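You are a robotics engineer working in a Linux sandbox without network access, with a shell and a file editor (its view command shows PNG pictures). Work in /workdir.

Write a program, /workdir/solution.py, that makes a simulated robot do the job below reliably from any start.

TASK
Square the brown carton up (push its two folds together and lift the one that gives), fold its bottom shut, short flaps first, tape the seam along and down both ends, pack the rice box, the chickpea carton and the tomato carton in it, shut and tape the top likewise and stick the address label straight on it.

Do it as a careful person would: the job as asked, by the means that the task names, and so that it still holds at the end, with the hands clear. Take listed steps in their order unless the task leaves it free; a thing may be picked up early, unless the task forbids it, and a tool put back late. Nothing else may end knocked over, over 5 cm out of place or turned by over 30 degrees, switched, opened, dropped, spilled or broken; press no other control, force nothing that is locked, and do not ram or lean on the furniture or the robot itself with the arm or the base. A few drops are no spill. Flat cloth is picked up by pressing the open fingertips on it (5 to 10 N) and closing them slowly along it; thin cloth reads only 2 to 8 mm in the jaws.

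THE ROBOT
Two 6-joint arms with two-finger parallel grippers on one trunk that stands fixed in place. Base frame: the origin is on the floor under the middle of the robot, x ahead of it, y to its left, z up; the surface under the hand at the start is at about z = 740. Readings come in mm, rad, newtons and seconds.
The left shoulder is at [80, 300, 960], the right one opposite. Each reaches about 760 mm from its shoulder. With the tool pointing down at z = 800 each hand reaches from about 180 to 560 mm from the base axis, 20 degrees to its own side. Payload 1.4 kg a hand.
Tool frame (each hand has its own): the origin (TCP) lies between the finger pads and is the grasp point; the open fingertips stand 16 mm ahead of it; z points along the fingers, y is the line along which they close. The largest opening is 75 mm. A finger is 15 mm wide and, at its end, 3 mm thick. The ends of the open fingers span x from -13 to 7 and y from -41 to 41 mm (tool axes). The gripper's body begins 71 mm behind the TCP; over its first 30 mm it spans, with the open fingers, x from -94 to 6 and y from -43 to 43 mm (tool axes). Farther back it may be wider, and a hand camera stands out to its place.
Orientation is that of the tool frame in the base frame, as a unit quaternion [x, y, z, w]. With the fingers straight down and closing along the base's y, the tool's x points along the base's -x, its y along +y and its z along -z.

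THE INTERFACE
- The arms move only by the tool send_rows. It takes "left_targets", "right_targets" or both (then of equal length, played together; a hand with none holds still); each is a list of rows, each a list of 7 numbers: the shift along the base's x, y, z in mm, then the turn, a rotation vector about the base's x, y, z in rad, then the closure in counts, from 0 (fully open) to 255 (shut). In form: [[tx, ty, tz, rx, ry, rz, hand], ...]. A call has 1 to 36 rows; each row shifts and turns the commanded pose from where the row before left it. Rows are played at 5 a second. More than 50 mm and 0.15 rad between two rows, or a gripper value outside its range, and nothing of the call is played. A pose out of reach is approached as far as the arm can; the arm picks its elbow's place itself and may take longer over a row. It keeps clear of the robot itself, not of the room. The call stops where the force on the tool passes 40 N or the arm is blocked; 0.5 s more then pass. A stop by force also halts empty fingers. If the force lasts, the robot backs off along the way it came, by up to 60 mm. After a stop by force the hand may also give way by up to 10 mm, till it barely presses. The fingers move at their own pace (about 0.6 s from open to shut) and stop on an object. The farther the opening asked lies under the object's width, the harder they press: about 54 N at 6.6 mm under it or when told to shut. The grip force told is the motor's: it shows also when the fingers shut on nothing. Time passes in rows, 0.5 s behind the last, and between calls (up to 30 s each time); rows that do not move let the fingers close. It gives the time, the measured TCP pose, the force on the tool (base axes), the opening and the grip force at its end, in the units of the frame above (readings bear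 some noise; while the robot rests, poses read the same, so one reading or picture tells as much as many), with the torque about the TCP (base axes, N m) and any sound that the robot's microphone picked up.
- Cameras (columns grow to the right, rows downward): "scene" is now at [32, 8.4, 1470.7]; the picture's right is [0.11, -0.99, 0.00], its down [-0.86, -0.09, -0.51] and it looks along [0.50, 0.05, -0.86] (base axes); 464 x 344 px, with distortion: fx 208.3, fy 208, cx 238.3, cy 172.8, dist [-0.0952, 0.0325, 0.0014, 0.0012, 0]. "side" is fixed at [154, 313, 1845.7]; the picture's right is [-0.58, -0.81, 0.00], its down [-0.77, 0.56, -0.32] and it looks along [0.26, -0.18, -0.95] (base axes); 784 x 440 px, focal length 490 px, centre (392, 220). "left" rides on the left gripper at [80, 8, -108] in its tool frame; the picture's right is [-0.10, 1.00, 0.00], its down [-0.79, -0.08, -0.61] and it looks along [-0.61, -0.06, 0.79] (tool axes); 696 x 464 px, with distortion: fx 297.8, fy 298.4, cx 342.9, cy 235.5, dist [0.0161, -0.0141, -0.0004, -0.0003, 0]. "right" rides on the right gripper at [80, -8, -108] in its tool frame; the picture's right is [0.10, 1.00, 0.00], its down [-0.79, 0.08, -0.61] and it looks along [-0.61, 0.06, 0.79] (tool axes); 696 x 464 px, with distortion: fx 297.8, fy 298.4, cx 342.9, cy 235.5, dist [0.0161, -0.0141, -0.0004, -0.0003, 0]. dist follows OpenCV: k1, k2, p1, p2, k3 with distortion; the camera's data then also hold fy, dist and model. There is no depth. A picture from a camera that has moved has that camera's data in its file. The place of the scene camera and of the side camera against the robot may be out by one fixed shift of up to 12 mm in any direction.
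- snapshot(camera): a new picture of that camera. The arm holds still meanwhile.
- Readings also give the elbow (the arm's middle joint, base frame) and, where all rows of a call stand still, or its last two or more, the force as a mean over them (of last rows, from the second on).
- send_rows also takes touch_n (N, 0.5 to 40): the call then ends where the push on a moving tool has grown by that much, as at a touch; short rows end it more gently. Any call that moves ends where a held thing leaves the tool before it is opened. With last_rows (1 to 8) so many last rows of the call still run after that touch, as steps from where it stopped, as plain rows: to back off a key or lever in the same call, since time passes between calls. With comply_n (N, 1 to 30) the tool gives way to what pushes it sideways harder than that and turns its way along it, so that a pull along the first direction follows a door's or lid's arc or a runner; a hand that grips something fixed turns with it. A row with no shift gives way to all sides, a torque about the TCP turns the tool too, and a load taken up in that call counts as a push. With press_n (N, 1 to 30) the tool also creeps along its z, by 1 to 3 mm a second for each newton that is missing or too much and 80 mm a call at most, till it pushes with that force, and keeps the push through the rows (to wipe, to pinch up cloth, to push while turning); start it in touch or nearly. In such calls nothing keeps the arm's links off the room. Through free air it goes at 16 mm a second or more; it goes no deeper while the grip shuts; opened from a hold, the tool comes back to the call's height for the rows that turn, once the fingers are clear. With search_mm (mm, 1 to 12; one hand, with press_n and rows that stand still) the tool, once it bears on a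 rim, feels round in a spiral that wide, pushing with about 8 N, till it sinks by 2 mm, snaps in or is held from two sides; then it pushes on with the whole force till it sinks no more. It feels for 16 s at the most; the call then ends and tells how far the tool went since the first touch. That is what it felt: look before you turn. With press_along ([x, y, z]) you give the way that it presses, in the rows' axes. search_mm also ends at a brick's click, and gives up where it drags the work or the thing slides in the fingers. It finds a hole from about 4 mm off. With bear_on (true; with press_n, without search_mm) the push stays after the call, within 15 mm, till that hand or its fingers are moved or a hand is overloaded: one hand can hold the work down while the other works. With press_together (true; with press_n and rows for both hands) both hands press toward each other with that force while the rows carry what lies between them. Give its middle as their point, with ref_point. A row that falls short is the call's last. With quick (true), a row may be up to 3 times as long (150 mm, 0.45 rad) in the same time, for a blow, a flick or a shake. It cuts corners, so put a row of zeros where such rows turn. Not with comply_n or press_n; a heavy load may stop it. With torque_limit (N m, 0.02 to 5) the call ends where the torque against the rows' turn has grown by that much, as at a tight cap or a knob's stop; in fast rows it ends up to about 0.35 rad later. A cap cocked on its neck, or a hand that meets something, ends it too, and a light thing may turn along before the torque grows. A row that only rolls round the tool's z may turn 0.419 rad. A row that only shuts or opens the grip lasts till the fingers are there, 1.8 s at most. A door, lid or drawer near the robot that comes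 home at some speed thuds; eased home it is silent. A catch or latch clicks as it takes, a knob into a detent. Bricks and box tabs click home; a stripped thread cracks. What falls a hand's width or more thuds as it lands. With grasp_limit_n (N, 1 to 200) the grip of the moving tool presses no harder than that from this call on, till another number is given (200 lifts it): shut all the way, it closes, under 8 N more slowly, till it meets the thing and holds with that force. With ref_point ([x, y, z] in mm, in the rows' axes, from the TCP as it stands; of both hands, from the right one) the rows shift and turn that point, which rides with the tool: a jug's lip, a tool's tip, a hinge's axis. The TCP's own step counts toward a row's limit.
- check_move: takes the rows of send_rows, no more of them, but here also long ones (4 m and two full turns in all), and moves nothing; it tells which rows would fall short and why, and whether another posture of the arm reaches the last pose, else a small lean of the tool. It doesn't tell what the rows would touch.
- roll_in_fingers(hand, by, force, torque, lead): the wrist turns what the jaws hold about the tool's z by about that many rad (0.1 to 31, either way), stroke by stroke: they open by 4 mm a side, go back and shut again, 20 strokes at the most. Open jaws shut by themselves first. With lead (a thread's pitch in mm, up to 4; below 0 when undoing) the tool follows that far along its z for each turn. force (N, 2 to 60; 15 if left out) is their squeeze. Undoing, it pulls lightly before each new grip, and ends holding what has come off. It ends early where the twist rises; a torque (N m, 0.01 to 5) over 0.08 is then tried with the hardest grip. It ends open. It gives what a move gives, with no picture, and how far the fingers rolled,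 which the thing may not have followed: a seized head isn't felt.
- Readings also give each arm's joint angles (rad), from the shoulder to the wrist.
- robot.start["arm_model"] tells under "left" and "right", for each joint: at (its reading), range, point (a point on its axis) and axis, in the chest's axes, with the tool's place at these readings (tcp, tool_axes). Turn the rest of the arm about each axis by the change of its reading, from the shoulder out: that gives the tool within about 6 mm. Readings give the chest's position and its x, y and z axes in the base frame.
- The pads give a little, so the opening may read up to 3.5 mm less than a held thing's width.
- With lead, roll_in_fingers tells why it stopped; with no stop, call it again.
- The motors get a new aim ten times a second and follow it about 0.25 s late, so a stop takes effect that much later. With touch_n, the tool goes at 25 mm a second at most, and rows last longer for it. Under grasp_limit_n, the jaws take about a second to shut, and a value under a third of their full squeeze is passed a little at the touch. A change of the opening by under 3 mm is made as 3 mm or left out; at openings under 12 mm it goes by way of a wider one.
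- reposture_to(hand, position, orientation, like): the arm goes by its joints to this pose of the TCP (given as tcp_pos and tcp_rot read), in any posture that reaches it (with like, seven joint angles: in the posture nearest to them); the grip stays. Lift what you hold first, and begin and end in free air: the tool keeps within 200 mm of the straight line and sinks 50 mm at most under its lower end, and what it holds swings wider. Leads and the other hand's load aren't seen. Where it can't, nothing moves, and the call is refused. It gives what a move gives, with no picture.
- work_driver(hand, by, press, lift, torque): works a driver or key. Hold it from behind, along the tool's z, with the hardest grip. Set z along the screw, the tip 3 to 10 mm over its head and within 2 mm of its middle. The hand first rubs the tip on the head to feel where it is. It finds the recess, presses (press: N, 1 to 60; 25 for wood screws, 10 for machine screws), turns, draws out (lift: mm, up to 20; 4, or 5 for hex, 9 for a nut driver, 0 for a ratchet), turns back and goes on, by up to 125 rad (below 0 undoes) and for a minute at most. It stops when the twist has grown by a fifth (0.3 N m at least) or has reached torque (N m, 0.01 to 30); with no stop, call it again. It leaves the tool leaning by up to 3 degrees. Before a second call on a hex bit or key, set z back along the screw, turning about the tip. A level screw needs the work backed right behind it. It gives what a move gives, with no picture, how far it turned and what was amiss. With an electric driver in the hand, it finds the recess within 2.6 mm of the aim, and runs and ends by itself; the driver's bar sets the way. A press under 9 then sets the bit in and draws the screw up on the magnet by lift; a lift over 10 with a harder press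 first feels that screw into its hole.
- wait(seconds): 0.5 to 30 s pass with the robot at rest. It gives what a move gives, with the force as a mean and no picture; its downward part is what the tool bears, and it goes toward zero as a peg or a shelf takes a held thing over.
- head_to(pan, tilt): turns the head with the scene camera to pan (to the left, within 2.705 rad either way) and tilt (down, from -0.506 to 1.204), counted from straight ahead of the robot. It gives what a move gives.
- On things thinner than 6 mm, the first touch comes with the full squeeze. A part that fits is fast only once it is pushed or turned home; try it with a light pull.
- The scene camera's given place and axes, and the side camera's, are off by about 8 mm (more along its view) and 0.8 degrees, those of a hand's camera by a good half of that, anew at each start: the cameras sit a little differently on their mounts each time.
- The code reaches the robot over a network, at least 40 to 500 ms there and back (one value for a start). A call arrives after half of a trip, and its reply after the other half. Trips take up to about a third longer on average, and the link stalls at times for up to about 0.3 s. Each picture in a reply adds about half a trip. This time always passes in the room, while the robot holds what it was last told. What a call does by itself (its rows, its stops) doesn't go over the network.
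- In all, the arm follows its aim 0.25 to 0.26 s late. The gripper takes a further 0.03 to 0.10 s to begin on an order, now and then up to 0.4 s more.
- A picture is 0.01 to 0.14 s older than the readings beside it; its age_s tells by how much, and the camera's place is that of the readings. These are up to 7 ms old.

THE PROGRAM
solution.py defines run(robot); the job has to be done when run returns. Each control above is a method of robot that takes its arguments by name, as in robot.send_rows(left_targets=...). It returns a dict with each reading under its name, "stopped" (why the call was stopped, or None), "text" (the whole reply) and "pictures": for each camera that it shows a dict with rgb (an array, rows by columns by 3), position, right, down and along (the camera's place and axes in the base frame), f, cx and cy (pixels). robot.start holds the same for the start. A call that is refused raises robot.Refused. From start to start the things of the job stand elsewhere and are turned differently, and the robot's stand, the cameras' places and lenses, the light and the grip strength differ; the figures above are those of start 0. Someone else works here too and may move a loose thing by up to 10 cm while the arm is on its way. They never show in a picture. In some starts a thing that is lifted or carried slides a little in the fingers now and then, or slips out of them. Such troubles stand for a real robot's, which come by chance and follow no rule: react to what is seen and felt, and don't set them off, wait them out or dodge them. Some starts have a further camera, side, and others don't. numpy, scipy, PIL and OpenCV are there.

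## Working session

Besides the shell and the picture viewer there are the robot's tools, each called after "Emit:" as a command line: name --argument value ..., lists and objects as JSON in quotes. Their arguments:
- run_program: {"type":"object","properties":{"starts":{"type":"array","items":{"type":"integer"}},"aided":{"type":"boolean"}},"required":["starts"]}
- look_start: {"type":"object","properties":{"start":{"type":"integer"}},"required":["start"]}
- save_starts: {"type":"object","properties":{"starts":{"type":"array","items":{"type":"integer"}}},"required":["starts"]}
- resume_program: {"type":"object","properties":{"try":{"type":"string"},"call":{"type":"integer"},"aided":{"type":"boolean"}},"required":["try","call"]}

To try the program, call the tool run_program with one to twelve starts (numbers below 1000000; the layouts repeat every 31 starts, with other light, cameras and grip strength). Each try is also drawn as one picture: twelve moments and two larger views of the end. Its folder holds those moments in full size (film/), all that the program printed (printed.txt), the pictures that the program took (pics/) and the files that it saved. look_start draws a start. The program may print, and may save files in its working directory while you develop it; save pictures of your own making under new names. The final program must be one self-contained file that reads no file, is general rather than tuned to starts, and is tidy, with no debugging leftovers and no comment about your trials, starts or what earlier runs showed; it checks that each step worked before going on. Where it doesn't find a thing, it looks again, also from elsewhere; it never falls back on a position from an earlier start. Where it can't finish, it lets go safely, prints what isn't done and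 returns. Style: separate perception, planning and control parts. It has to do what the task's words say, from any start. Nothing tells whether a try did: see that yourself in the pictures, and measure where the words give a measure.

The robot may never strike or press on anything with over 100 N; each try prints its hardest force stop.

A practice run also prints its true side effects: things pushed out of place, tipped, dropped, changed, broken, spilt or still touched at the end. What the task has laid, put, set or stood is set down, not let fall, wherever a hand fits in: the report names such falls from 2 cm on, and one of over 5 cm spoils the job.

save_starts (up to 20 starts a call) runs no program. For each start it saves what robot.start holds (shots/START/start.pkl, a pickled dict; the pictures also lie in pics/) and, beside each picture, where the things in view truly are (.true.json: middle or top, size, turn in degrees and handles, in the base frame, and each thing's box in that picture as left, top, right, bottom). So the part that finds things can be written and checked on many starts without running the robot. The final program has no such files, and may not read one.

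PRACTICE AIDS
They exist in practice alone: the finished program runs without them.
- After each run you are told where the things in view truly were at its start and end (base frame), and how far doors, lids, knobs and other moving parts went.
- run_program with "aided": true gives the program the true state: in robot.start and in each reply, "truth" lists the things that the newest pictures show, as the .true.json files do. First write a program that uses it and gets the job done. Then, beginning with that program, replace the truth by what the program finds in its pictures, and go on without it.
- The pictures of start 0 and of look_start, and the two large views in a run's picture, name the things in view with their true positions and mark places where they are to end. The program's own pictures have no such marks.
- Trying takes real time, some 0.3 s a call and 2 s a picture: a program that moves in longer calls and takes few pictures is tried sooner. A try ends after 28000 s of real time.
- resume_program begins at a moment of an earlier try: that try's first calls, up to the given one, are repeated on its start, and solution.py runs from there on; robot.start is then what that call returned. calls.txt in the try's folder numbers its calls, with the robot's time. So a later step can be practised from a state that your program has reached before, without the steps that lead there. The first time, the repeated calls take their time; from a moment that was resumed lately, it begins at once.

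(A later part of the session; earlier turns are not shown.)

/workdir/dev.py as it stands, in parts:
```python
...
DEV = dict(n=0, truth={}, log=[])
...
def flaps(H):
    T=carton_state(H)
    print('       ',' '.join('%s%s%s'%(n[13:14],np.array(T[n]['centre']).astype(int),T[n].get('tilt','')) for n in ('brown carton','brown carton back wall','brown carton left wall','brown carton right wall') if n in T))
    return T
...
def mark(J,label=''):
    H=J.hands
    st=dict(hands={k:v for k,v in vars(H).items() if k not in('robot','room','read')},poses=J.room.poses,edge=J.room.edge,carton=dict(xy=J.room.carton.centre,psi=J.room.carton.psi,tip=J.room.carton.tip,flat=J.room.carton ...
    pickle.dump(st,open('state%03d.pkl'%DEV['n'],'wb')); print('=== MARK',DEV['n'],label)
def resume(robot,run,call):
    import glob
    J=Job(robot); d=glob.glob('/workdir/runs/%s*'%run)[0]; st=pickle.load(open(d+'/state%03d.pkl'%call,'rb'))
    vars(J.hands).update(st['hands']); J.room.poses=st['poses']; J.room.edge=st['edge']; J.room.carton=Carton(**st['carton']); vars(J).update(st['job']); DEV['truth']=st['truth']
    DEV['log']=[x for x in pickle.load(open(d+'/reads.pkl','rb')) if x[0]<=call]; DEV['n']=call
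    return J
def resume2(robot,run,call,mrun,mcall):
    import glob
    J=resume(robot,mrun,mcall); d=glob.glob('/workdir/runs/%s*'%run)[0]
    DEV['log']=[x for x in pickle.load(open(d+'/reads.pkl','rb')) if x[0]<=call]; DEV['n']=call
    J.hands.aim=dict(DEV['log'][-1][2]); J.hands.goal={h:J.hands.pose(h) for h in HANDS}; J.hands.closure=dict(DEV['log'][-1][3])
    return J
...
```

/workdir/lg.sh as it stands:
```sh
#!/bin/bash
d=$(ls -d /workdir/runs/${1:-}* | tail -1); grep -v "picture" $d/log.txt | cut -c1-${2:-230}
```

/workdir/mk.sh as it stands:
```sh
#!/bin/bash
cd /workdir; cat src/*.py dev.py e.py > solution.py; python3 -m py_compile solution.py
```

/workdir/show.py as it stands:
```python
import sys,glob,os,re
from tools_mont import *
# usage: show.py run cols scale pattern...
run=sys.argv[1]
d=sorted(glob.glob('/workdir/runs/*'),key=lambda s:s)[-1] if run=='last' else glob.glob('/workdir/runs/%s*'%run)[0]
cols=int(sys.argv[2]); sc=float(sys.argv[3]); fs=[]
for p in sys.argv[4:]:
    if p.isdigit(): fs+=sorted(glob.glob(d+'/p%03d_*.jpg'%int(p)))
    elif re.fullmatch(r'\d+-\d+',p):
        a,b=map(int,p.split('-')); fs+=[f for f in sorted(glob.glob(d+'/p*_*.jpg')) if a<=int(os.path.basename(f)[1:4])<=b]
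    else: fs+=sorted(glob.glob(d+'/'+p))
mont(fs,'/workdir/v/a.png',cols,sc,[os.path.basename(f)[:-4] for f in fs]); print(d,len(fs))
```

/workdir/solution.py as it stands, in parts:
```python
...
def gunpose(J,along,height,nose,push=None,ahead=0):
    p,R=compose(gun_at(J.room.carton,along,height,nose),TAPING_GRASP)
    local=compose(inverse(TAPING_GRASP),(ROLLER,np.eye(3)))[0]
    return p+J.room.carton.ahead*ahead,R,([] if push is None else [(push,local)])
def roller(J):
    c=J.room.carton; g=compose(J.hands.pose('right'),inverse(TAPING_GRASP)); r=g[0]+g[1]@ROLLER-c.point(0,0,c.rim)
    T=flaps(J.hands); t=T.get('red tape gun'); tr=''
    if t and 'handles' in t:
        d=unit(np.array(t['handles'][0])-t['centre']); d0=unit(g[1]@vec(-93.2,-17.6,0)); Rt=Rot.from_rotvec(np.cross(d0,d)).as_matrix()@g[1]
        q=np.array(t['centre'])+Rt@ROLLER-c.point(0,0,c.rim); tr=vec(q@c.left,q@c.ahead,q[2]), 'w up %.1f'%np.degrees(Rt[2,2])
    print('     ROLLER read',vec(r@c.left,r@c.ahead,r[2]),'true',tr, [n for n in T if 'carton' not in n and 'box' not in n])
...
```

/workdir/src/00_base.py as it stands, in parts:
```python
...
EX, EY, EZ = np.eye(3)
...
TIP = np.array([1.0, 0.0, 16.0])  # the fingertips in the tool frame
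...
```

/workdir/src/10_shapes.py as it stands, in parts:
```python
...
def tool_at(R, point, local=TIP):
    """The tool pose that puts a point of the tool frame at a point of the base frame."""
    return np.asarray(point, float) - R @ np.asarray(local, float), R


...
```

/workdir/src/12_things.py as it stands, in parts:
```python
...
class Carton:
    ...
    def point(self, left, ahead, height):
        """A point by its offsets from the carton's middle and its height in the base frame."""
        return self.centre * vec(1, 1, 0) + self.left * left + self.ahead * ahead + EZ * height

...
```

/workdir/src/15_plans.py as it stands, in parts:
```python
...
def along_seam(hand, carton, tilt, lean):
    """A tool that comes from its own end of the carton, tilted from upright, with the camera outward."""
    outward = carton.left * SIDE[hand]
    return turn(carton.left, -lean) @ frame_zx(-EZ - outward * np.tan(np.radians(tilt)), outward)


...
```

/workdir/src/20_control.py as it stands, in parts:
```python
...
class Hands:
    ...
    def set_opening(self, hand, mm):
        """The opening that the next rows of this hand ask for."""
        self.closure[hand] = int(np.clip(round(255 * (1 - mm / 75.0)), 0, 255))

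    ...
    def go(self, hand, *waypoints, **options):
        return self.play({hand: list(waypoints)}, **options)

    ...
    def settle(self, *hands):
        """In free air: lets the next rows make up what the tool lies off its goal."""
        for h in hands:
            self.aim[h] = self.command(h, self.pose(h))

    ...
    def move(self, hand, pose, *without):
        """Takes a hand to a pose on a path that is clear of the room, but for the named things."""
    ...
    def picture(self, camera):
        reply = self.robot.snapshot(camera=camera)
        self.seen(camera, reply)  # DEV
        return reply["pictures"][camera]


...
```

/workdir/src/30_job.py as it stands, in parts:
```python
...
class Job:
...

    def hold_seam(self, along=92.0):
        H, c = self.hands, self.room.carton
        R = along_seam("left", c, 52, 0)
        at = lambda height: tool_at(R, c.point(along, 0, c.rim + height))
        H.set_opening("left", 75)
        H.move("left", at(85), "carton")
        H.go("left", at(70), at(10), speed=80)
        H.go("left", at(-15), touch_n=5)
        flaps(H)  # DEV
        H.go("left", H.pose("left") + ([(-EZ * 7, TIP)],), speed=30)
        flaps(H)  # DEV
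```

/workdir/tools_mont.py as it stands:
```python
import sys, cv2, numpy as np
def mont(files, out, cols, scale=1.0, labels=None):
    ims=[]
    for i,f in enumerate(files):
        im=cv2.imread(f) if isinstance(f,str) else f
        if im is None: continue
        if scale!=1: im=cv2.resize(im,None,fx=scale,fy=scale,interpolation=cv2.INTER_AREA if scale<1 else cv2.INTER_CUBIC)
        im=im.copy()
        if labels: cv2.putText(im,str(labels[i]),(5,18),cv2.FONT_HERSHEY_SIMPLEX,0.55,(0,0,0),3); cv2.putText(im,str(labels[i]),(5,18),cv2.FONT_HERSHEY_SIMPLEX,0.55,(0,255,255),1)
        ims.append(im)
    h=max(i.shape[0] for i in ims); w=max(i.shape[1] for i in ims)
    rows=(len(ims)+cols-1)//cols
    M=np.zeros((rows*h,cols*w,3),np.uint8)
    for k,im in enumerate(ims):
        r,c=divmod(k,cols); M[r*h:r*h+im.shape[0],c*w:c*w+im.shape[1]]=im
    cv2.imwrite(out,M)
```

View /workdir/v/a.png

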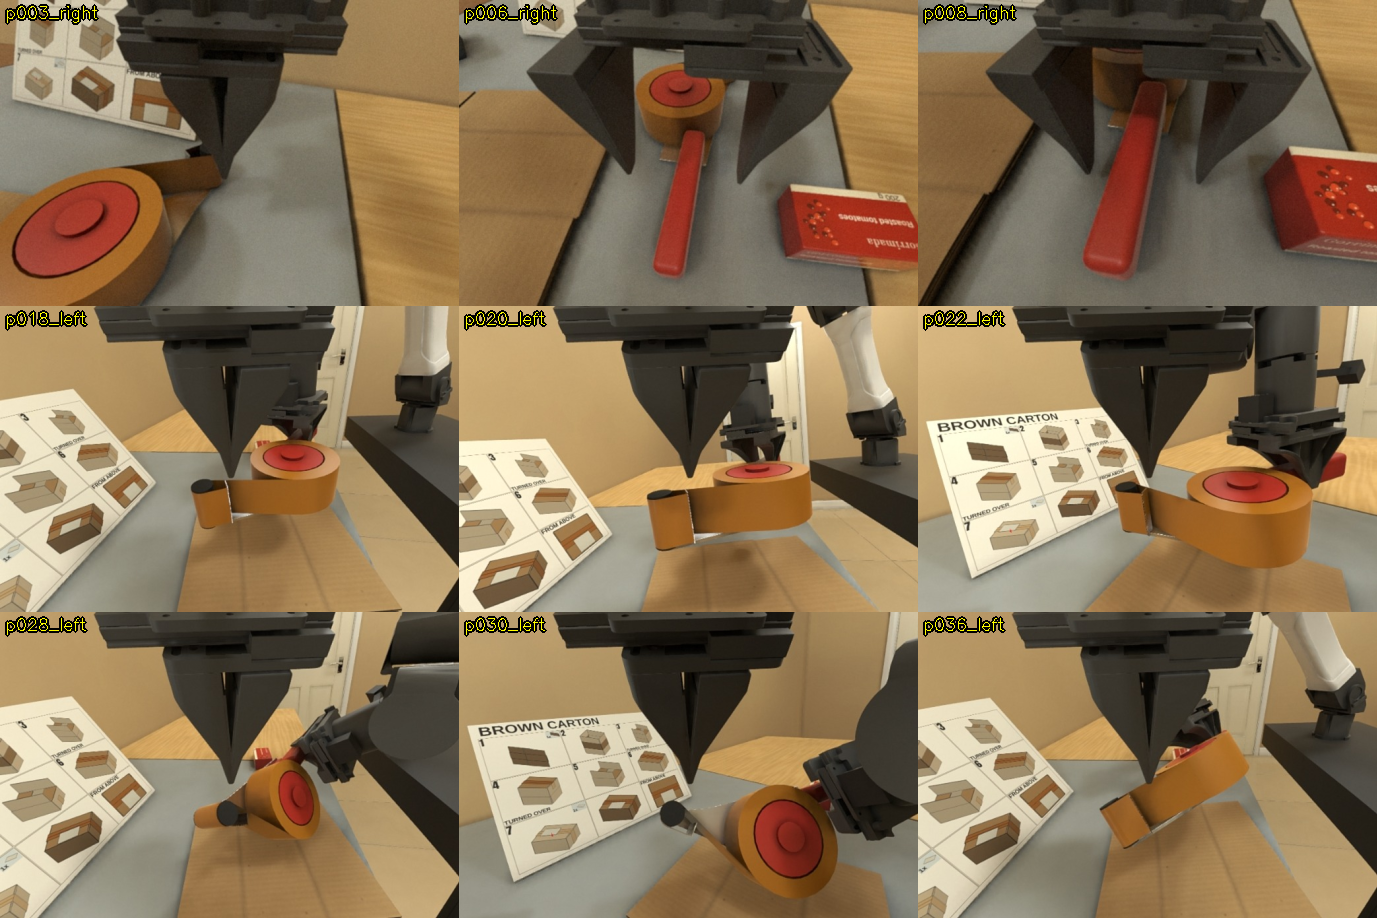

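```bash
cd /workdir && python3 - <<'E'
import cv2,numpy as np,pickle
def crop(n,box,f=4):
    im=pickle.load(open('runs/005_start0/p%03d_left.pkl'%n,'rb'))['pic']['rgb'][::-1,::-1,::-1]
    x,y,w,h=box; return cv2.resize(im[y:y+h,x:x+w],None,fx=f,fy=f,interpolation=cv2.INTER_CUBIC)
a=[crop(30,(290,250,170,130)),crop(22,(285,235,170,130)),crop(18,(275,230,170,130)),crop(20,(270,250,170,130))]
cv2.imwrite('v/a.png',np.vstack([np.hstack(a[:2]),np.hstack(a[2:])]))
E
```

```text
(no output)
```

View /workdir/v/a.png

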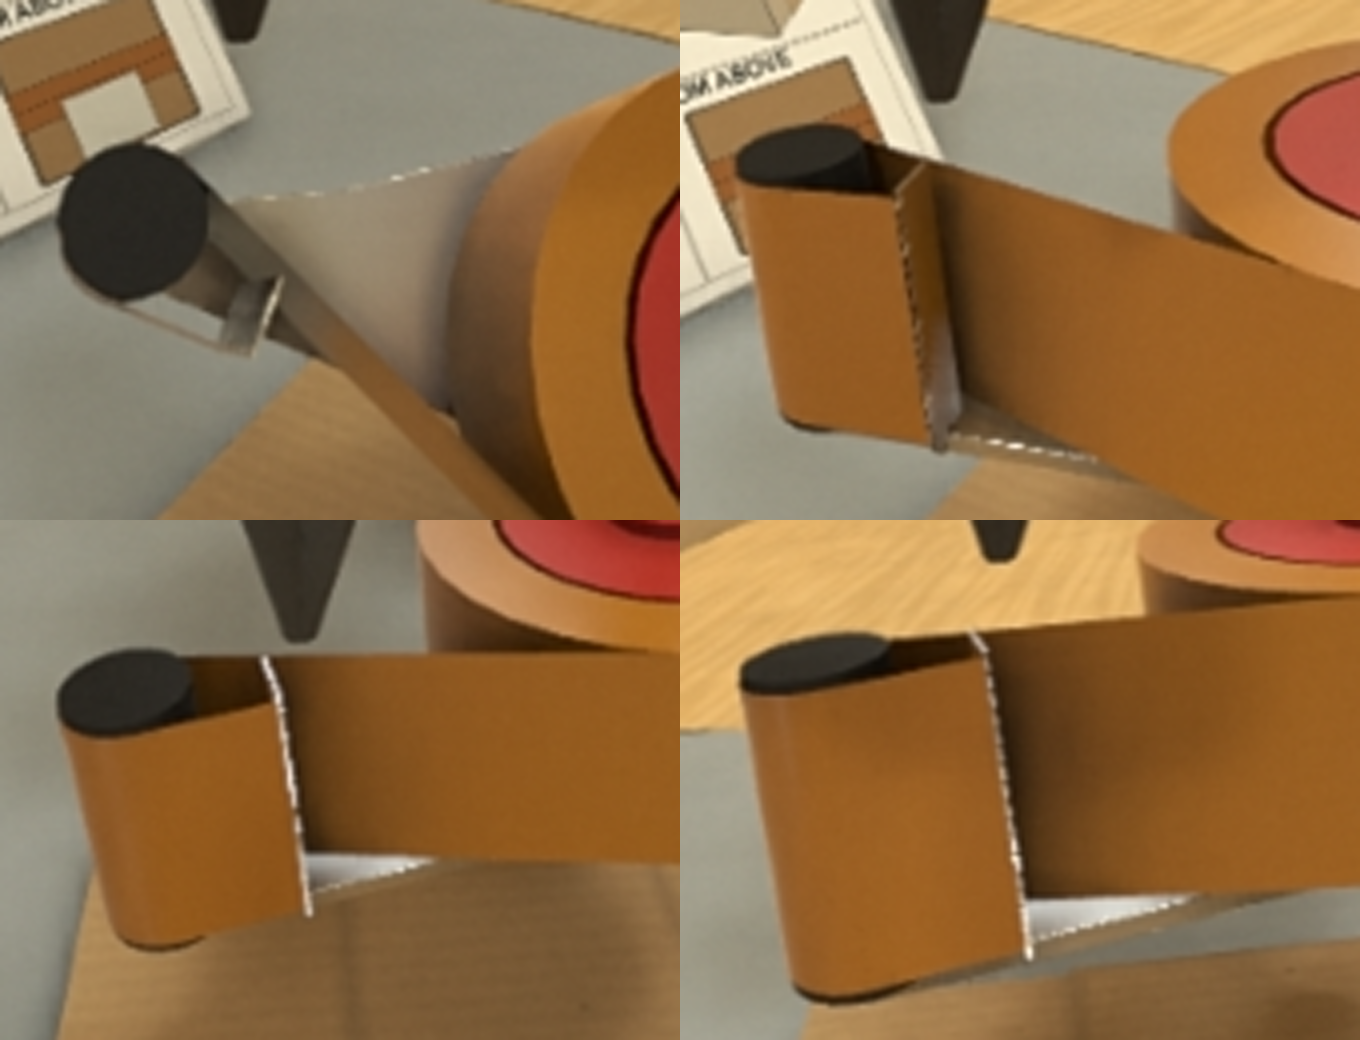

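```bash
cd /workdir; python3 - <<'E'
s=open('e.py').read()
a=s.index('def exp')
open('e_gun.py','w').write(s[:a])
E
sed -i 's/dev.py e.py/dev.py e_gun.py e.py/' mk.sh
python3 - <<'E'
s=open('/workdir/src/30_job.py').read()
a=s.index('    def hold_seam')
s=s[:a]+'''    def hold_seam(self, along):
        H, c = self.hands, self.room.carton

        def at(height, tilt, force=0.0):
            return tool_at(along_seam("left", c, tilt, 0), c.point(along, 0, c.rim + height)) + ([(-EZ * force, TIP)],)

        H.set_opening("left", 75)
        H.move("left", at(80, 56)[:2], "carton")
        H.go("left", at(48, 47), at(25, 42, 4), at(2, 40, 10), at(0, 40, 13), speed=50, rest=1)
        flaps(H)  # DEV
'''
open('/workdir/src/30_job.py','w').write(s)
E
cat > e.py <<'E'
def exp(robot):
    J=resume(robot,'037_start20',115); H=J.hands; room=J.room; c=room.carton; DEV['watch']=()
    J.hold_seam(50); H.picture('left'); mark(J,'held')
    H.go('right',gunpose(J,-170,50,0),gunpose(J,-105,50,0),speed=80,rest=1); H.settle('right'); roller(J)
    H.go('right',gunpose(J,-105,20,0),gunpose(J,-105,12,0,-EZ*4),gunpose(J,-105,12,0,-EZ*8),speed=30,rest=3); roller(J); H.picture('left'); mark(J,'down')
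    H.go('right',gunpose(J,-70,12,0,-EZ*8),speed=20); roller(J)
    H.go('right',gunpose(J,-30,12,0,-EZ*8),speed=20); roller(J); H.picture('left'); H.picture('scene'); mark(J,'rolled')
    H.go('right',gunpose(J,-30,20,0),gunpose(J,-30,60,0),speed=30); roller(J); H.picture('left'); H.picture('scene')
E
./mk.sh; time python3 dry.py 20 037_start20 115 | grep -v ROLL | tail -30
```

```text
=== MARK 119 held
=== MARK 124 down
=== MARK 130 rolled
calls 19 t 241.79999999999998
real	0m0.739s
user	0m0.763s
sys	0m0.073s
```

Emit:
resume_program --try "037_start20" --call 115 --aided true

```text
start 20: the program ran to its end; ended at 245 s after 19 calls; force stops 0; side effects: kit carton back bottom is still touched; kit carton front bottom is still touched; kit gun is still touched; picture: runs/039_start20/film.png
truly, at the start (base frame, mm): brown carton middle [498.0, -26.0, 742.0], turned -85.0 degrees; rice box middle [381.0, 338.0, 760.0], turned 3.0 degrees; brown carton inside top [454.0, -30.0, 828.0], turned -85.0 degrees; chickpea carton middle [424.0, 209.0, 761.0], turned 163.0 degrees; tomato carton middle [335.0, -531.0, 759.0], turned 114.0 degrees; address label middle [658.0, 221.0, 815.0], turned -88.0 degrees; brown carton back bottom flap middle [419.0, -203.0, 752.0], turned to 0.0 degrees (shut 90.0, open 0.0); brown carton front bottom flap middle [405.0, -34.0, 742.0], turned to 0.0 degrees (shut 90.0, open 0.0); brown carton left bottom flap middle [406.0, 2.0, 749.0], turned to 0.0 degrees (shut 90.0, open 0.0); brown carton back wall middle [512.0, -195.0, 752.0], turned to 178.0 degrees (shut 90.0, open 0.0); brown carton left wall middle [496.0, 9.0, 749.0], turned to 2.0 degrees (shut 90.0, open 0.0); brown carton left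 top flap middle [585.0, 16.0, 749.0], turned to 0.0 degrees (shut 90.0, open 0.0); brown carton back top flap middle [606.0, -188.0, 752.0], turned to 0.0 degrees (shut 90.0, open 0.0); label feeder middle [684.0, 222.0, 777.0], turned -88.0 degrees; brown carton front top flap middle [592.0, -19.0, 742.0], turned to 0.0 degrees (shut 90.0, open 0.0); red tape gun middle [556.0, -405.0, 769.0], turned 7.0 degrees
truly, at the end (base frame, mm): brown carton middle [392.0, -85.0, 876.0], turned -75.0 degrees; rice box middle [381.0, 338.0, 760.0], turned 3.0 degrees; brown carton inside top [475.0, -62.0, 921.0], turned -75.0 degrees; chickpea carton middle [538.0, 338.0, 761.0], turned 136.0 degrees; tomato carton middle [335.0, -531.0, 759.0], turned 114.0 degrees; address label middle [658.0, 221.0, 815.0], turned -88.0 degrees; brown carton left bottom flap middle [454.0, 11.0, 921.0], turned to 92.9 degrees (shut 90.0, open 0.0); red tape gun middle [498.0, -145.0, 1115.0], turned -176.0 degrees; brown carton front bottom flap middle [433.0, -73.0, 927.0], turned to 90.2 degrees (shut 90.0, open 0.0); brown carton back bottom flap middle [519.0, -57.0, 927.0], turned to 90.3 degrees (shut 90.0, open 0.0); brown carton left wall middle [444.0, 53.0, 876.0], turned to 87.7 degrees (shut 90.0, open 0.0); brown carton back wall middle [561.0, -45.0, 876.0], turned to 92.3 degrees (shut 90.0, open 0.0); brown carton right bottom flap middle [499.0, -140.0, 921.0], turned to 93.3 degrees (shut 90.0, open 0.0); brown carton left top flap middle [444.0, 52.0, 786.0], turned to 1.1 degrees (shut 90.0, open 0.0); brown carton front top flap middle [390.0, -85.0, 783.0], turned to -1.9 degrees (shut 90.0, open 0.0); brown carton right wall middle [509.0, -182.0, 876.0], turned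 to 87.7 degrees (shut 90.0, open 0.0)
truly, parts that move: brown carton back bottom flap turns from 90 (shut) to 0 (open) degrees: 0 at the start, -1.5 to 90.4 on the way, 90.3 at the end; brown carton front bottom flap turns from 90 (shut) to 0 (open) degrees: 0 at the start, -1.1 to 90.2 on the way, 90.2 at the end; brown carton left bottom flap turns from 90 (shut) to 0 (open) degrees: 0 at the start, 0 to 172 on the way, 92.9 at the end; brown carton back wall turns from 90 (shut) to 0 (open) degrees: 178 at the start, 87.9 to 178 on the way, 92.3 at the end; brown carton left wall turns from 90 (shut) to 0 (open) degrees: 2 at the start, 2 to 92.1 on the way, 87.7 at the end; brown carton left top flap turns from 90 (shut) to 0 (open) degrees: 0 at the start, 0 to 1.2 on the way, 1.1 at the end; brown carton back top flap turns from 90 (shut) to 0 (open) degrees: 0 at the start, 0 to 5.3 on the way, 1.3 at the end; brown carton front top flap turns from 90 (shut) to 0 (open) degrees: 0 at the start, -3.2 to 0 on the way, -1.9 at the end
```

```bash
cd /workdir && ./lg.sh 039 260; python3 show.py 039 3 0.7 '*_left.jpg' '*_right.jpg' '*_scene.jpg'
```

```text
116 t223.4 | l [458  -5 1019] e[0.2 0.7 -1.4] r[1 0 0] F[2 -1 0] o74.9 
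117 t226.6 | l [442 11 919] e[15.5 -20.9 27.1] r[-6 -5 -2] F[-1 2 19] o74.2 
     bbf=90 bw=92 fbf=89 ftf=0 lbf=92 ltf=1 lw=87 rbf=93 rw=87 | inside [473 -62 921] y-75 t | 
        [389 -85 876]90 b[558 -46 876] l[442  52 876] r[ 506 -183  876]
=== MARK 119 held
120 t230.1 | r [516 -198 1190] e[-1.8  1.3 -23.6] r[-1 5 1] F[1 0 -4] o21.8 
     bbf=90 bw=92 fbf=89 ftf=0 lbf=92 ltf=1 lw=87 rbf=93 rw=87 | inside [473 -62 921] y-75 t | 
        [390 -85 876]90 b[559 -46 876] l[442  52 876] r[ 507 -183  876]
     ROLLER read [-104.1   -0.1   50.7] true (array([-97.9,  -8.1,  37.6]), 'w up 4.1') ['address label', 'red tape gun']
122 t234.5 | r [512 -200 1109] e[3.7 2.2 27.1] r[3 -5 0] F[-2 -1 7] o21.8 heard: rip
     bbf=90 bw=92 fbf=90 ftf=-1 lbf=92 ltf=1 lw=87 rbf=93 rw=87 | inside [475 -62 921] y-75 t | 
        [391 -85 876]90 b[561 -45 876] l[444  53 876] r[ 508 -182  876]
     ROLLER read [-104.9    6.6   20. ] true (array([-100.4,    0.1,   11.4]), 'w up 2.1') ['address label', 'red tape gun']
=== MARK 124 down
125 t237.3 | r [503 -167 1108] e[4.6 -1. 29. ] r[4 -6 -1] F[0 -1 5] o21.8 heard: rip, rip
     bbf=90 bw=92 fbf=90 ftf=-1 lbf=92 ltf=1 lw=87 rbf=93 rw=87 | inside [475 -62 921] y-75 t | 
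        [392 -85 876]90 b[561 -45 876] l[444  53 876] r[ 508 -182  876]
     ROLLER read [-74.8   8.4  20.8] true (array([-74.7,   2.6,  11.1]), 'w up 1.6') ['address label', 'red tape gun']
127 t240.1 | r [493 -129 1107] e[5.1 -0.8 29.8] r[4 -6 -1] F[0 -2 5] o21.8 heard: rip
     bbf=90 bw=92 fbf=90 ftf=-1 lbf=92 ltf=1 lw=87 rbf=93 rw=87 | inside [475 -62 921] y-75 t | 
        [392 -85 876]90 b[561 -45 876] l[444  53 876] r[ 508 -182  876]
     ROLLER read [-35.4   9.   21.1] true (array([-35.4,   3. ,  11.1]), 'w up 1.6') ['address label', 'red tape gun']
=== MARK 130 rolled
131 t244.3 | r [497 -125 1200] e[-0.5 -0.8 -24.3] r[-2 5 0] F[0 0 -5] o21.8 heard: rip
     bbf=90 bw=92 fbf=90 ftf=-1 lbf=92 ltf=1 lw=87 rbf=93 rw=87 | inside [475 -62 921] y-75 t | 
        [392 -85 876]90 b[561 -45 876] l[444  53 876] r[ 509 -182  876]
     ROLLER read [-30.7   0.9  59.4] true (array([-29.6,  -6.9,  45.4]), 'w up 4.3') ['address label', 'red tape gun']
/workdir/runs/039_start20 6
```

View /workdir/v/a.png

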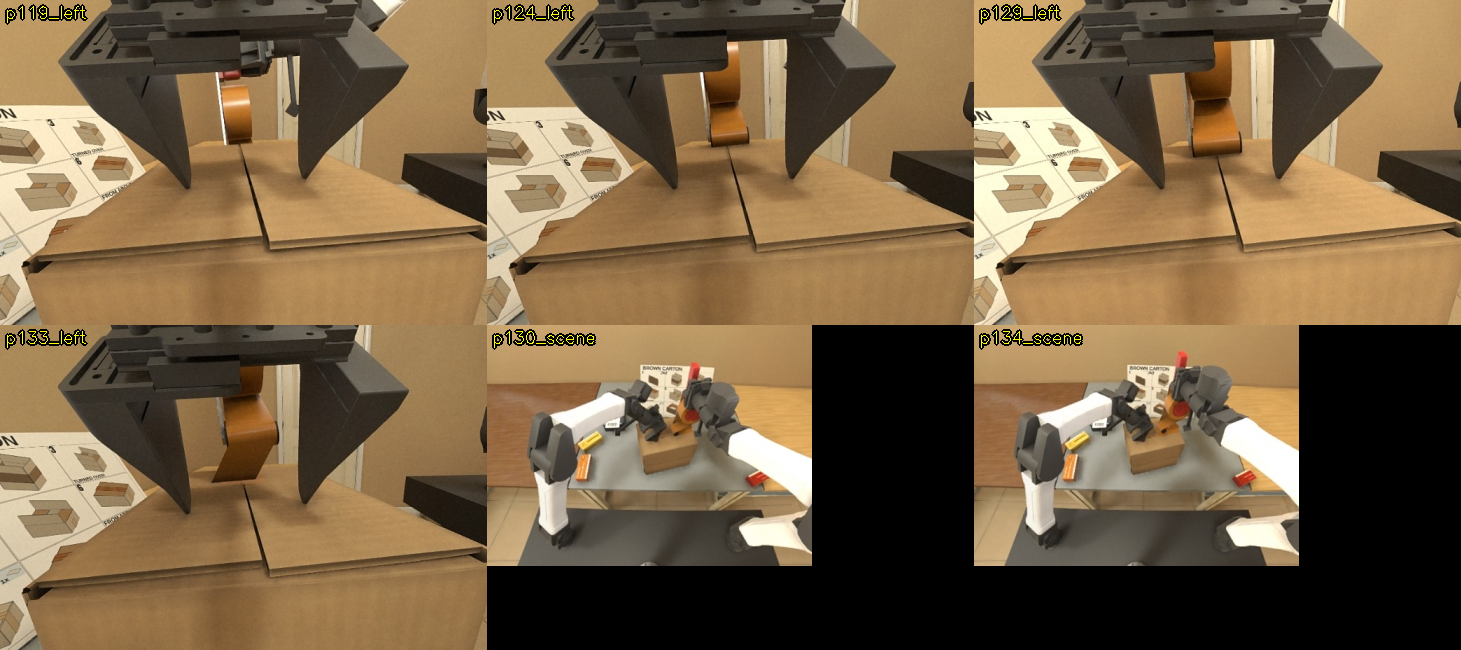

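```bash
cd /workdir
cat > e.py <<'E'
def exp(robot):
    J=resume(robot,'039_start20',130); H=J.hands; room=J.room; c=room.carton; DEV['watch']=()
    R=along_seam('left',c,50,0)
    H.go('left',tool_at(along_seam('left',c,40,0),c.point(50,0,c.rim+8)),tool_at(R,c.point(90,0,c.rim+50)),tool_at(R,c.point(250,40,c.rim+50)),tool_at(R,c.point(400,70,c.rim+20)),speed=120); roller(J)
    H.go('right',gunpose(J,50,21,0,c.left-EZ*5,6),gunpose(J,105,21,0,c.left-EZ*4,6),speed=40); roller(J); H.picture('left'); mark(J,'end')
    H.go('right',gunpose(J,120,24,8,c.left-EZ*1,7),gunpose(J,145,22,25,c.left,8),gunpose(J,152,0,50,None,8),gunpose(J,150,-42,66,-EZ,8),speed=30); roller(J); H.picture('left'); mark(J,'down')
    H.go('right',gunpose(J,130,-42,66,-EZ,8),speed=15,rest=2); roller(J); H.picture('left')
    H.go('right',gunpose(J,132,-42,45,-EZ,8),speed=15,spin=0.2,rest=2); roller(J); H.picture('left')
    H.go('right',gunpose(J,137,-42,25,-EZ,8),speed=15,spin=0.2,rest=2); roller(J); H.picture('left')
    H.go('right',gunpose(J,190,-20,25,None,8),speed=30); roller(J); H.picture('left');H.picture('scene')
E
./mk.sh; time python3 dry.py 20 039_start20 130 | grep -v ROLL | tail -30
```

```text
=== MARK 135 end
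=== MARK 139 down
calls 22 t 276.1000000000001
real	0m0.648s
user	0m0.702s
sys	0m0.081s
```

Emit:
resume_program --try "039_start20" --call 130 --aided true

```text
start 20: the program ran to its end; ended at 280 s after 22 calls; force stops 0; side effects: kit gun is still touched; picture: runs/040_start20/film.png
truly, at the start (base frame, mm): brown carton middle [498.0, -26.0, 742.0], turned -85.0 degrees; rice box middle [381.0, 338.0, 760.0], turned 3.0 degrees; brown carton inside top [454.0, -30.0, 828.0], turned -85.0 degrees; chickpea carton middle [424.0, 209.0, 761.0], turned 163.0 degrees; tomato carton middle [335.0, -531.0, 759.0], turned 114.0 degrees; address label middle [658.0, 221.0, 815.0], turned -88.0 degrees; brown carton back bottom flap middle [419.0, -203.0, 752.0], turned to 0.0 degrees (shut 90.0, open 0.0); brown carton front bottom flap middle [405.0, -34.0, 742.0], turned to 0.0 degrees (shut 90.0, open 0.0); brown carton left bottom flap middle [406.0, 2.0, 749.0], turned to 0.0 degrees (shut 90.0, open 0.0); brown carton back wall middle [512.0, -195.0, 752.0], turned to 178.0 degrees (shut 90.0, open 0.0); brown carton left wall middle [496.0, 9.0, 749.0], turned to 2.0 degrees (shut 90.0, open 0.0); brown carton left top flap middle [585.0, 16.0, 749.0], turned to 0.0 degrees (shut 90.0, open 0.0); brown carton back top flap middle [606.0, -188.0, 752.0], turned to 0.0 degrees (shut 90.0, open 0.0); label feeder middle [684.0, 222.0, 777.0], turned -88.0 degrees; brown carton front top flap middle [592.0, -19.0, 742.0], turned to 0.0 degrees (shut 90.0, open 0.0); red tape gun middle [556.0, -405.0, 769.0], turned 7.0 degrees
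truly, at the end (base frame, mm): brown carton middle [394.0, -107.0, 876.0], turned -75.0 degrees; rice box middle [381.0, 338.0, 760.0], turned 3.0 degrees; brown carton inside top [477.0, -84.0, 921.0], turned -75.0 degrees; chickpea carton middle [538.0, 338.0, 761.0], turned 136.0 degrees; tomato carton middle [335.0, -531.0, 759.0], turned 114.0 degrees; address label middle [658.0, 221.0, 815.0], turned -88.0 degrees; red tape gun middle [438.0, 130.0, 1039.0], turned -76.0 degrees; brown carton left bottom flap middle [456.0, -11.0, 921.0], turned to 92.5 degrees (shut 90.0, open 0.0); brown carton left wall middle [446.0, 31.0, 876.0], turned to 87.7 degrees (shut 90.0, open 0.0); brown carton back bottom flap middle [521.0, -78.0, 927.0], turned to 90.3 degrees (shut 90.0, open 0.0); brown carton front bottom flap middle [435.0, -95.0, 927.0], turned to 90.1 degrees (shut 90.0, open 0.0); brown carton left top flap middle [446.0, 30.0, 787.0], turned to 1.1 degrees (shut 90.0, open 0.0); brown carton back wall middle [563.0, -67.0, 876.0], turned to 92.3 degrees (shut 90.0, open 0.0); label feeder middle [684.0, 222.0, 777.0], turned -88.0 degrees; brown carton right bottom flap middle [501.0, -162.0, 921.0], turned to 92.8 degrees (shut 90.0, open 0.0); brown carton back top flap middle [562.0, -67.0, 783.0], turned to 1.0 degrees (shut 90.0, open 0.0)
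truly, parts that move: brown carton back bottom flap turns from 90 (shut) to 0 (open) degrees: 0 at the start, 0 to 90.4 on the way, 90.3 at the end; brown carton front bottom flap turns from 90 (shut) to 0 (open) degrees: 0 at the start, 0 to 90.2 on the way, 90.1 at the end; brown carton left bottom flap turns from 90 (shut) to 0 (open) degrees: 0 at the start, 0 to 92.9 on the way, 92.5 at the end; brown carton back wall turns from 90 (shut) to 0 (open) degrees: 178 at the start, 92.3 to 178 on the way, 92.3 at the end; brown carton left wall turns from 90 (shut) to 0 (open) degrees: 2 at the start, 2 to 87.7 on the way, 87.7 at the end; brown carton left top flap turns from 90 (shut) to 0 (open) degrees: 0 at the start, 0 to 1.1 on the way, 1.1 at the end; brown carton back top flap turns from 90 (shut) to 0 (open) degrees: 0 at the start, 0 to 2.8 on the way, 1 at the end; brown carton front top flap turns from 90 (shut) to 0 (open) degrees: 0 at the start, -1.9 to 0 on the way, -0.1 at the end
```

```bash
cd /workdir && ./lg.sh 040 260 | grep -v "^        \["; python3 show.py 040 3 0.7 '*_left.jpg' '*_right.jpg' '*_scene.jpg'
```

```text
131 t245.0 | l [435 350 961] e[1. -1.4 1.6] r[0 0 0] F[-1 -1 -1] o74.9 
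     bbf=90 bw=92 fbf=90 ftf=-1 lbf=92 ltf=1 lw=87 rbf=93 | inside [475 -62 921] y-75 t | 
     ROLLER read [-34.9   9.   21.3] true (array([-36.8,   2.8,  10.6]), 'w up 1.7') ['address label', 'red tape gun', 'label feeder']
133 t249.5 | r [465  9 1139] e[0.9 -0.3 0.8] r[1 0 0] F[-1 -2 0] o21.8 heard: rip, rip, rip, rip
     bbf=90 bw=92 fbf=90 ftf=-1 lbf=92 ltf=1 lw=87 rbf=93 | inside [474 -62 921] y-75 t | 
     ROLLER read [113.3   8.1  24.9] true (array([107.3,   5.2,  11.4]), 'w up 2.5') ['address label', 'red tape gun', 'label feeder']
=== MARK 135 end
136 t257.6 | r [420 188 1098] e[0.1  0.2 -14.4] r[0 2 0] F[-1 -2 -4] o21.8 
137 t262.0 | r [407 234 1003] e[2.2 -1.1 -10. ] r[2 1 -1] F[0 -2 -4] o21.8 
     bbf=90 btf=1 bw=92 fbf=90 ftf=0 lbf=92 ltf=1 lw=87 | inside [473 -63 921] y-75 t | 
     ROLLER read [153.1   8.7 -49.8] true (array([141.2,  22.6, -63.3]), 'w up -0.7') ['address label', 'red tape gun', 'label feeder']
=== MARK 139 down
140 t264.8 | r [413 215 1003] e[0.1  1.7 -14.6] r[1 1 0] F[0 2 -5] o21.8 
     bbf=90 btf=1 bw=92 fbf=90 ftf=0 lbf=92 ltf=1 lw=87 | inside [475 -73 921] y-75 t | 
     ROLLER read [133.9   8.5 -50.9] true (array([126.3,  20.5, -67.1]), 'w up -0.3') ['address label', 'red tape gun', 'label feeder']
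143 t270.7 | r [425 170 1053] e[-0.7  0.3 -14. ] r[0 2 0] F[1 3 -5] o21.8 
     bbf=90 btf=1 bw=92 fbf=90 lbf=92 ltf=1 lw=87 rbf=93 | inside [475 -76 921] y-75 t | 
     ROLLER read [133.1   6.2 -46.9] true (array([125.1,  14.9, -64.9]), 'w up -0.2') ['address label', 'red tape gun', 'label feeder']
146 t276.2 | r [439 117 1082] e[-1.3  1.4 -13.7] r[-1 2 0] F[1 1 -4] o21.8 
     bbf=90 btf=1 bw=92 fbf=90 lbf=92 ltf=1 lw=87 rbf=92 | inside [477 -84 921] y-75 t | 
     ROLLER read [139.9   7.3 -45.1] true (array([131.8,  14.2, -63.8]), 'w up -0.0') ['address label', 'red tape gun', 'label feeder']
149 t279.2 | r [426 168 1106] e[-0.2 -0.4 -13.8] r[-1 2 0] F[-1 -1 -5] o21.8 heard: snap
     bbf=90 btf=1 bw=92 fbf=90 lbf=92 ltf=1 lw=87 rbf=92 | inside [477 -84 921] y-75 t | 
     ROLLER read [191.5   8.  -21. ] true (array([181.4,  14.9, -39.8]), 'w up 0.3') ['address label', 'red tape gun', 'label feeder']
/workdir/runs/040_start20 7
```

View /workdir/v/a.png

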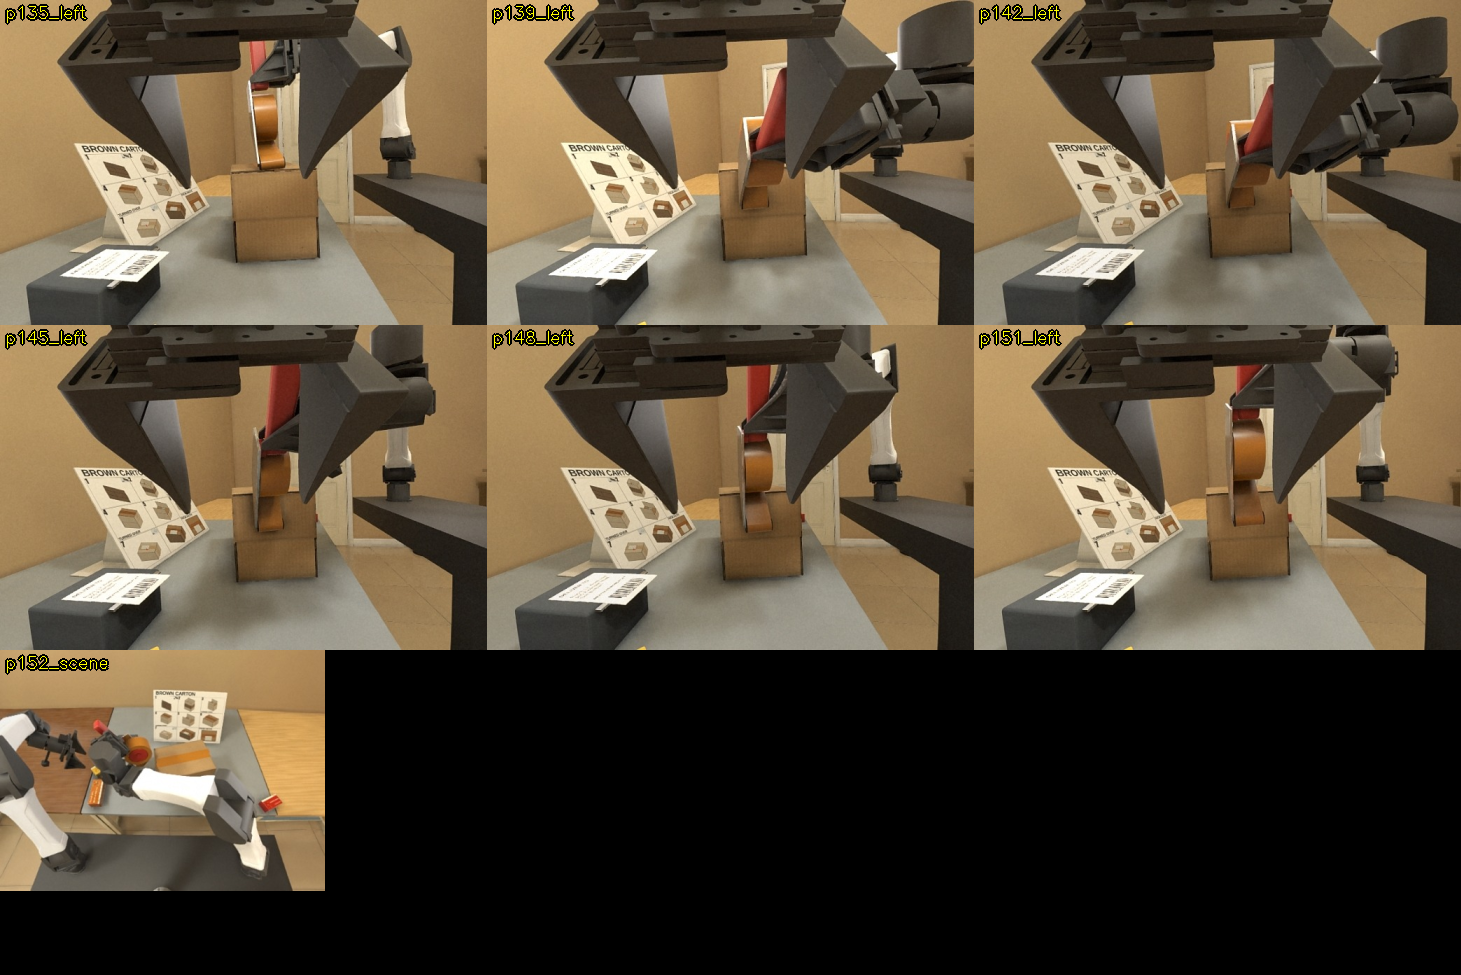

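```bash
cd /workdir
cat > e.py <<'E'
def exp(robot):
    J=resume2(robot,'040_start20',152,'040_start20',139); H=J.hands; room=J.room; DEV['watch']=()
    J.eyes.find_carton(); c=room.carton
    H.go('right',gunpose(J,190,60,20),gunpose(J,0,70,0),gunpose(J,-170,60,0),gunpose(J,-170,-30,0,None,6),speed=150); H.settle('right')
    R=along_seam('left',c,50,0)
    H.go('left',tool_at(R,c.point(250,20,c.rim+10)),speed=120); H.picture('left'); H.picture('scene')
    H.go('left',tool_at(R,c.point(100,0,c.rim+50)),speed=120); H.picture('left')
    J.hold_seam(20); mark(J,'held'); roller(J)
    H.go('right',gunpose(J,-142,-36,0,None,6),speed=20,rest=1); roller(J)
    for k,f in enumerate((2,4,6,8)):
        H.go('right',gunpose(J,-140,-36+k*6,0,c.left*f,6),gunpose(J,-140,-30+k*6,0,c.left*f,6),speed=15,rest=1); roller(J)
        if 'rip' in H.read['text']: break
    mark(J,'wall')
    H.go('right',gunpose(J,-140,15,0,c.left*2,6),gunpose(J,-140,60,0,None,6),speed=25); roller(J); H.picture('left')
E
./mk.sh; time python3 dry.py 20 040_start20 152 | grep -v ROLL | tail -30
```

```text
=== MARK 161 held
=== MARK 172 wall
calls 23 t 306.69999999999993
real	0m0.547s
user	0m0.651s
sys	0m0.055s
```

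Emit:
resume_program --try "040_start20" --call 152 --aided true

```text
start 20: the program ran to its end; ended at 304 s after 18 calls; force stops 0; side effects: kit carton back bottom is still touched; kit carton front bottom is still touched; kit gun is still touched; picture: runs/041_start20/film.png
truly, at the start (base frame, mm): brown carton middle [498.0, -26.0, 742.0], turned -85.0 degrees; rice box middle [381.0, 338.0, 760.0], turned 3.0 degrees; brown carton inside top [454.0, -30.0, 828.0], turned -85.0 degrees; chickpea carton middle [424.0, 209.0, 761.0], turned 163.0 degrees; tomato carton middle [335.0, -531.0, 759.0], turned 114.0 degrees; address label middle [658.0, 221.0, 815.0], turned -88.0 degrees; brown carton back bottom flap middle [419.0, -203.0, 752.0], turned to 0.0 degrees (shut 90.0, open 0.0); brown carton front bottom flap middle [405.0, -34.0, 742.0], turned to 0.0 degrees (shut 90.0, open 0.0); brown carton left bottom flap middle [406.0, 2.0, 749.0], turned to 0.0 degrees (shut 90.0, open 0.0); brown carton back wall middle [512.0, -195.0, 752.0], turned to 178.0 degrees (shut 90.0, open 0.0); brown carton left wall middle [496.0, 9.0, 749.0], turned to 2.0 degrees (shut 90.0, open 0.0); brown carton left top flap middle [585.0, 16.0, 749.0], turned to 0.0 degrees (shut 90.0, open 0.0); brown carton back top flap middle [606.0, -188.0, 752.0], turned to 0.0 degrees (shut 90.0, open 0.0); label feeder middle [684.0, 222.0, 777.0], turned -88.0 degrees; brown carton front top flap middle [592.0, -19.0, 742.0], turned to 0.0 degrees (shut 90.0, open 0.0); red tape gun middle [556.0, -405.0, 769.0], turned 7.0 degrees
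truly, at the end (base frame, mm): brown carton middle [400.0, -99.0, 876.0], turned -74.0 degrees; rice box middle [381.0, 338.0, 760.0], turned 3.0 degrees; brown carton inside top [484.0, -76.0, 921.0], turned -74.0 degrees; chickpea carton middle [538.0, 338.0, 761.0], turned 136.0 degrees; tomato carton middle [335.0, -531.0, 759.0], turned 114.0 degrees; address label middle [658.0, 221.0, 815.0], turned -88.0 degrees; brown carton left bottom flap middle [462.0, -3.0, 921.0], turned to 92.6 degrees (shut 90.0, open 0.0); brown carton front bottom flap middle [442.0, -88.0, 927.0], turned to 90.1 degrees (shut 90.0, open 0.0); red tape gun middle [537.0, -260.0, 1115.0], turned 158.0 degrees; brown carton back bottom flap middle [527.0, -70.0, 927.0], turned to 90.3 degrees (shut 90.0, open 0.0); brown carton left wall middle [452.0, 38.0, 876.0], turned to 87.7 degrees (shut 90.0, open 0.0); brown carton back wall middle [569.0, -58.0, 876.0], turned to 92.3 degrees (shut 90.0, open 0.0); brown carton right bottom flap middle [507.0, -154.0, 921.0], turned to 92.9 degrees (shut 90.0, open 0.0); brown carton left top flap middle [452.0, 38.0, 786.0], turned to 1.1 degrees (shut 90.0, open 0.0); brown carton front top flap middle [397.0, -100.0, 783.0], turned to -3.3 degrees (shut 90.0, open 0.0); label feeder middle [684.0, 222.0, 777.0], turned -88.0 degrees
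truly, parts that move: brown carton back bottom flap turns from 90 (shut) to 0 (open) degrees: 0 at the start, 0 to 90.4 on the way, 90.3 at the end; brown carton front bottom flap turns from 90 (shut) to 0 (open) degrees: 0 at the start, 0 to 90.2 on the way, 90.1 at the end; brown carton left bottom flap turns from 90 (shut) to 0 (open) degrees: 0 at the start, 0 to 92.9 on the way, 92.6 at the end; brown carton back wall turns from 90 (shut) to 0 (open) degrees: 178 at the start, 92.3 to 178 on the way, 92.3 at the end; brown carton left wall turns from 90 (shut) to 0 (open) degrees: 2 at the start, 2 to 87.7 on the way, 87.7 at the end; brown carton left top flap turns from 90 (shut) to 0 (open) degrees: 0 at the start, 0 to 1.1 on the way, 1.1 at the end; brown carton back top flap turns from 90 (shut) to 0 (open) degrees: 0 at the start, 0 to 1 on the way, 1 at the end; brown carton front top flap turns from 90 (shut) to 0 (open) degrees: 0 at the start, -3.3 to 0 on the way, -3.3 at the end
```

```bash
cd /workdir && ./lg.sh 041 200 | grep -v "^        \["; python3 show.py 041 2 1 '*_left.jpg' '*_right.jpg' '*_scene.jpg'
```

```text
     bbf=90 bw=92 fbf=90 ftf=0 lbf=92 ltf=1 lw=87 rbf=92 | inside [476 -78 921] y-74 t | 
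   carton [477.5 -80.5 875.5] 106.0 was [474.  -65.5 875.5] 105.0
154 t285.0 | r [547 -274 1109] e[-2.2 -0.9 -23.4] r[0 5 0] F[0 1 -4] o21.8 heard: snap
155 t287.2 | l [425 176 951] e[-0.2 -1.3 1.7] r[0 0 0] F[2 0 0] o74.9 
158 t289.5 | l [447 27 991] e[-0.8 -0.4 1.8] r[0 -1 -1] F[-1 0 -1] o74.9 
160 t290.9 | l [468 -49 1019] e[0.7 -0.9 1. ] r[0 0 -1] F[-2 2 -1] o74.9 
161 t294.3 | l [452 -31 917] e[14.8 -9.8 26.6] r[-4 -5 0] F[-3 6 24] o74.7 
     bbf=90 bw=92 fbf=90 ftf=-3 lbf=92 ltf=1 lw=87 rbf=92 | inside [483 -76 921] y-74 t | 
=== MARK 162 held
     bbf=90 bw=92 fbf=90 ftf=-3 lbf=92 ltf=1 lw=87 rbf=92 | inside [483 -76 921] y-74 t | 
     ROLLER read [-171.7    5.3  -30.6] true (array([-162. ,   -3.2,  -40.9]), 'w up 4.4') ['address label', 'red tape gun', 'label feeder']
164 t297.0 | r [539 -246 1104] e[-2.1  0.2 -25. ] r[0 5 0] F[0 -1 -5] o21.8 
     bbf=90 bw=92 fbf=90 ftf=-3 lbf=92 ltf=1 lw=87 rbf=92 | inside [483 -76 921] y-74 t | 
     ROLLER read [-142.2    6.7  -37.2] true (array([-135.7,   -2.7,  -48.6]), 'w up 4.5') ['address label', 'red tape gun', 'label feeder']
166 t299.3 | r [536 -237 1107] e[0.  -7.5 -23.8] r[-2 4 -2] F[0 -2 -5] o21.8 
     bbf=90 bw=92 fbf=90 ftf=-3 lbf=92 ltf=1 lw=87 rbf=92 | inside [483 -76 921] y-74 t | 
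     ROLLER read [-140.2    7.1  -32.2] true (array([-136.1,   -1.2,  -43.9]), 'w up 4.0') ['address label', 'red tape gun', 'label feeder']
=== MARK 167 wall
168 t304.1 | r [537 -245 1200] e[-1.2  2.2 -25. ] r[1 5 0] F[0 -1 -6] o21.8 
     bbf=90 bw=92 fbf=90 ftf=-3 lbf=92 ltf=1 lw=87 rbf=92 | inside [484 -76 921] y-74 t | 
     ROLLER read [-136.6    6.9   59.4] true (array([-129.2,   -1.9,   48. ]), 'w up 4.4') ['address label', 'red tape gun', 'label feeder']
/workdir/runs/041_start20 4
```

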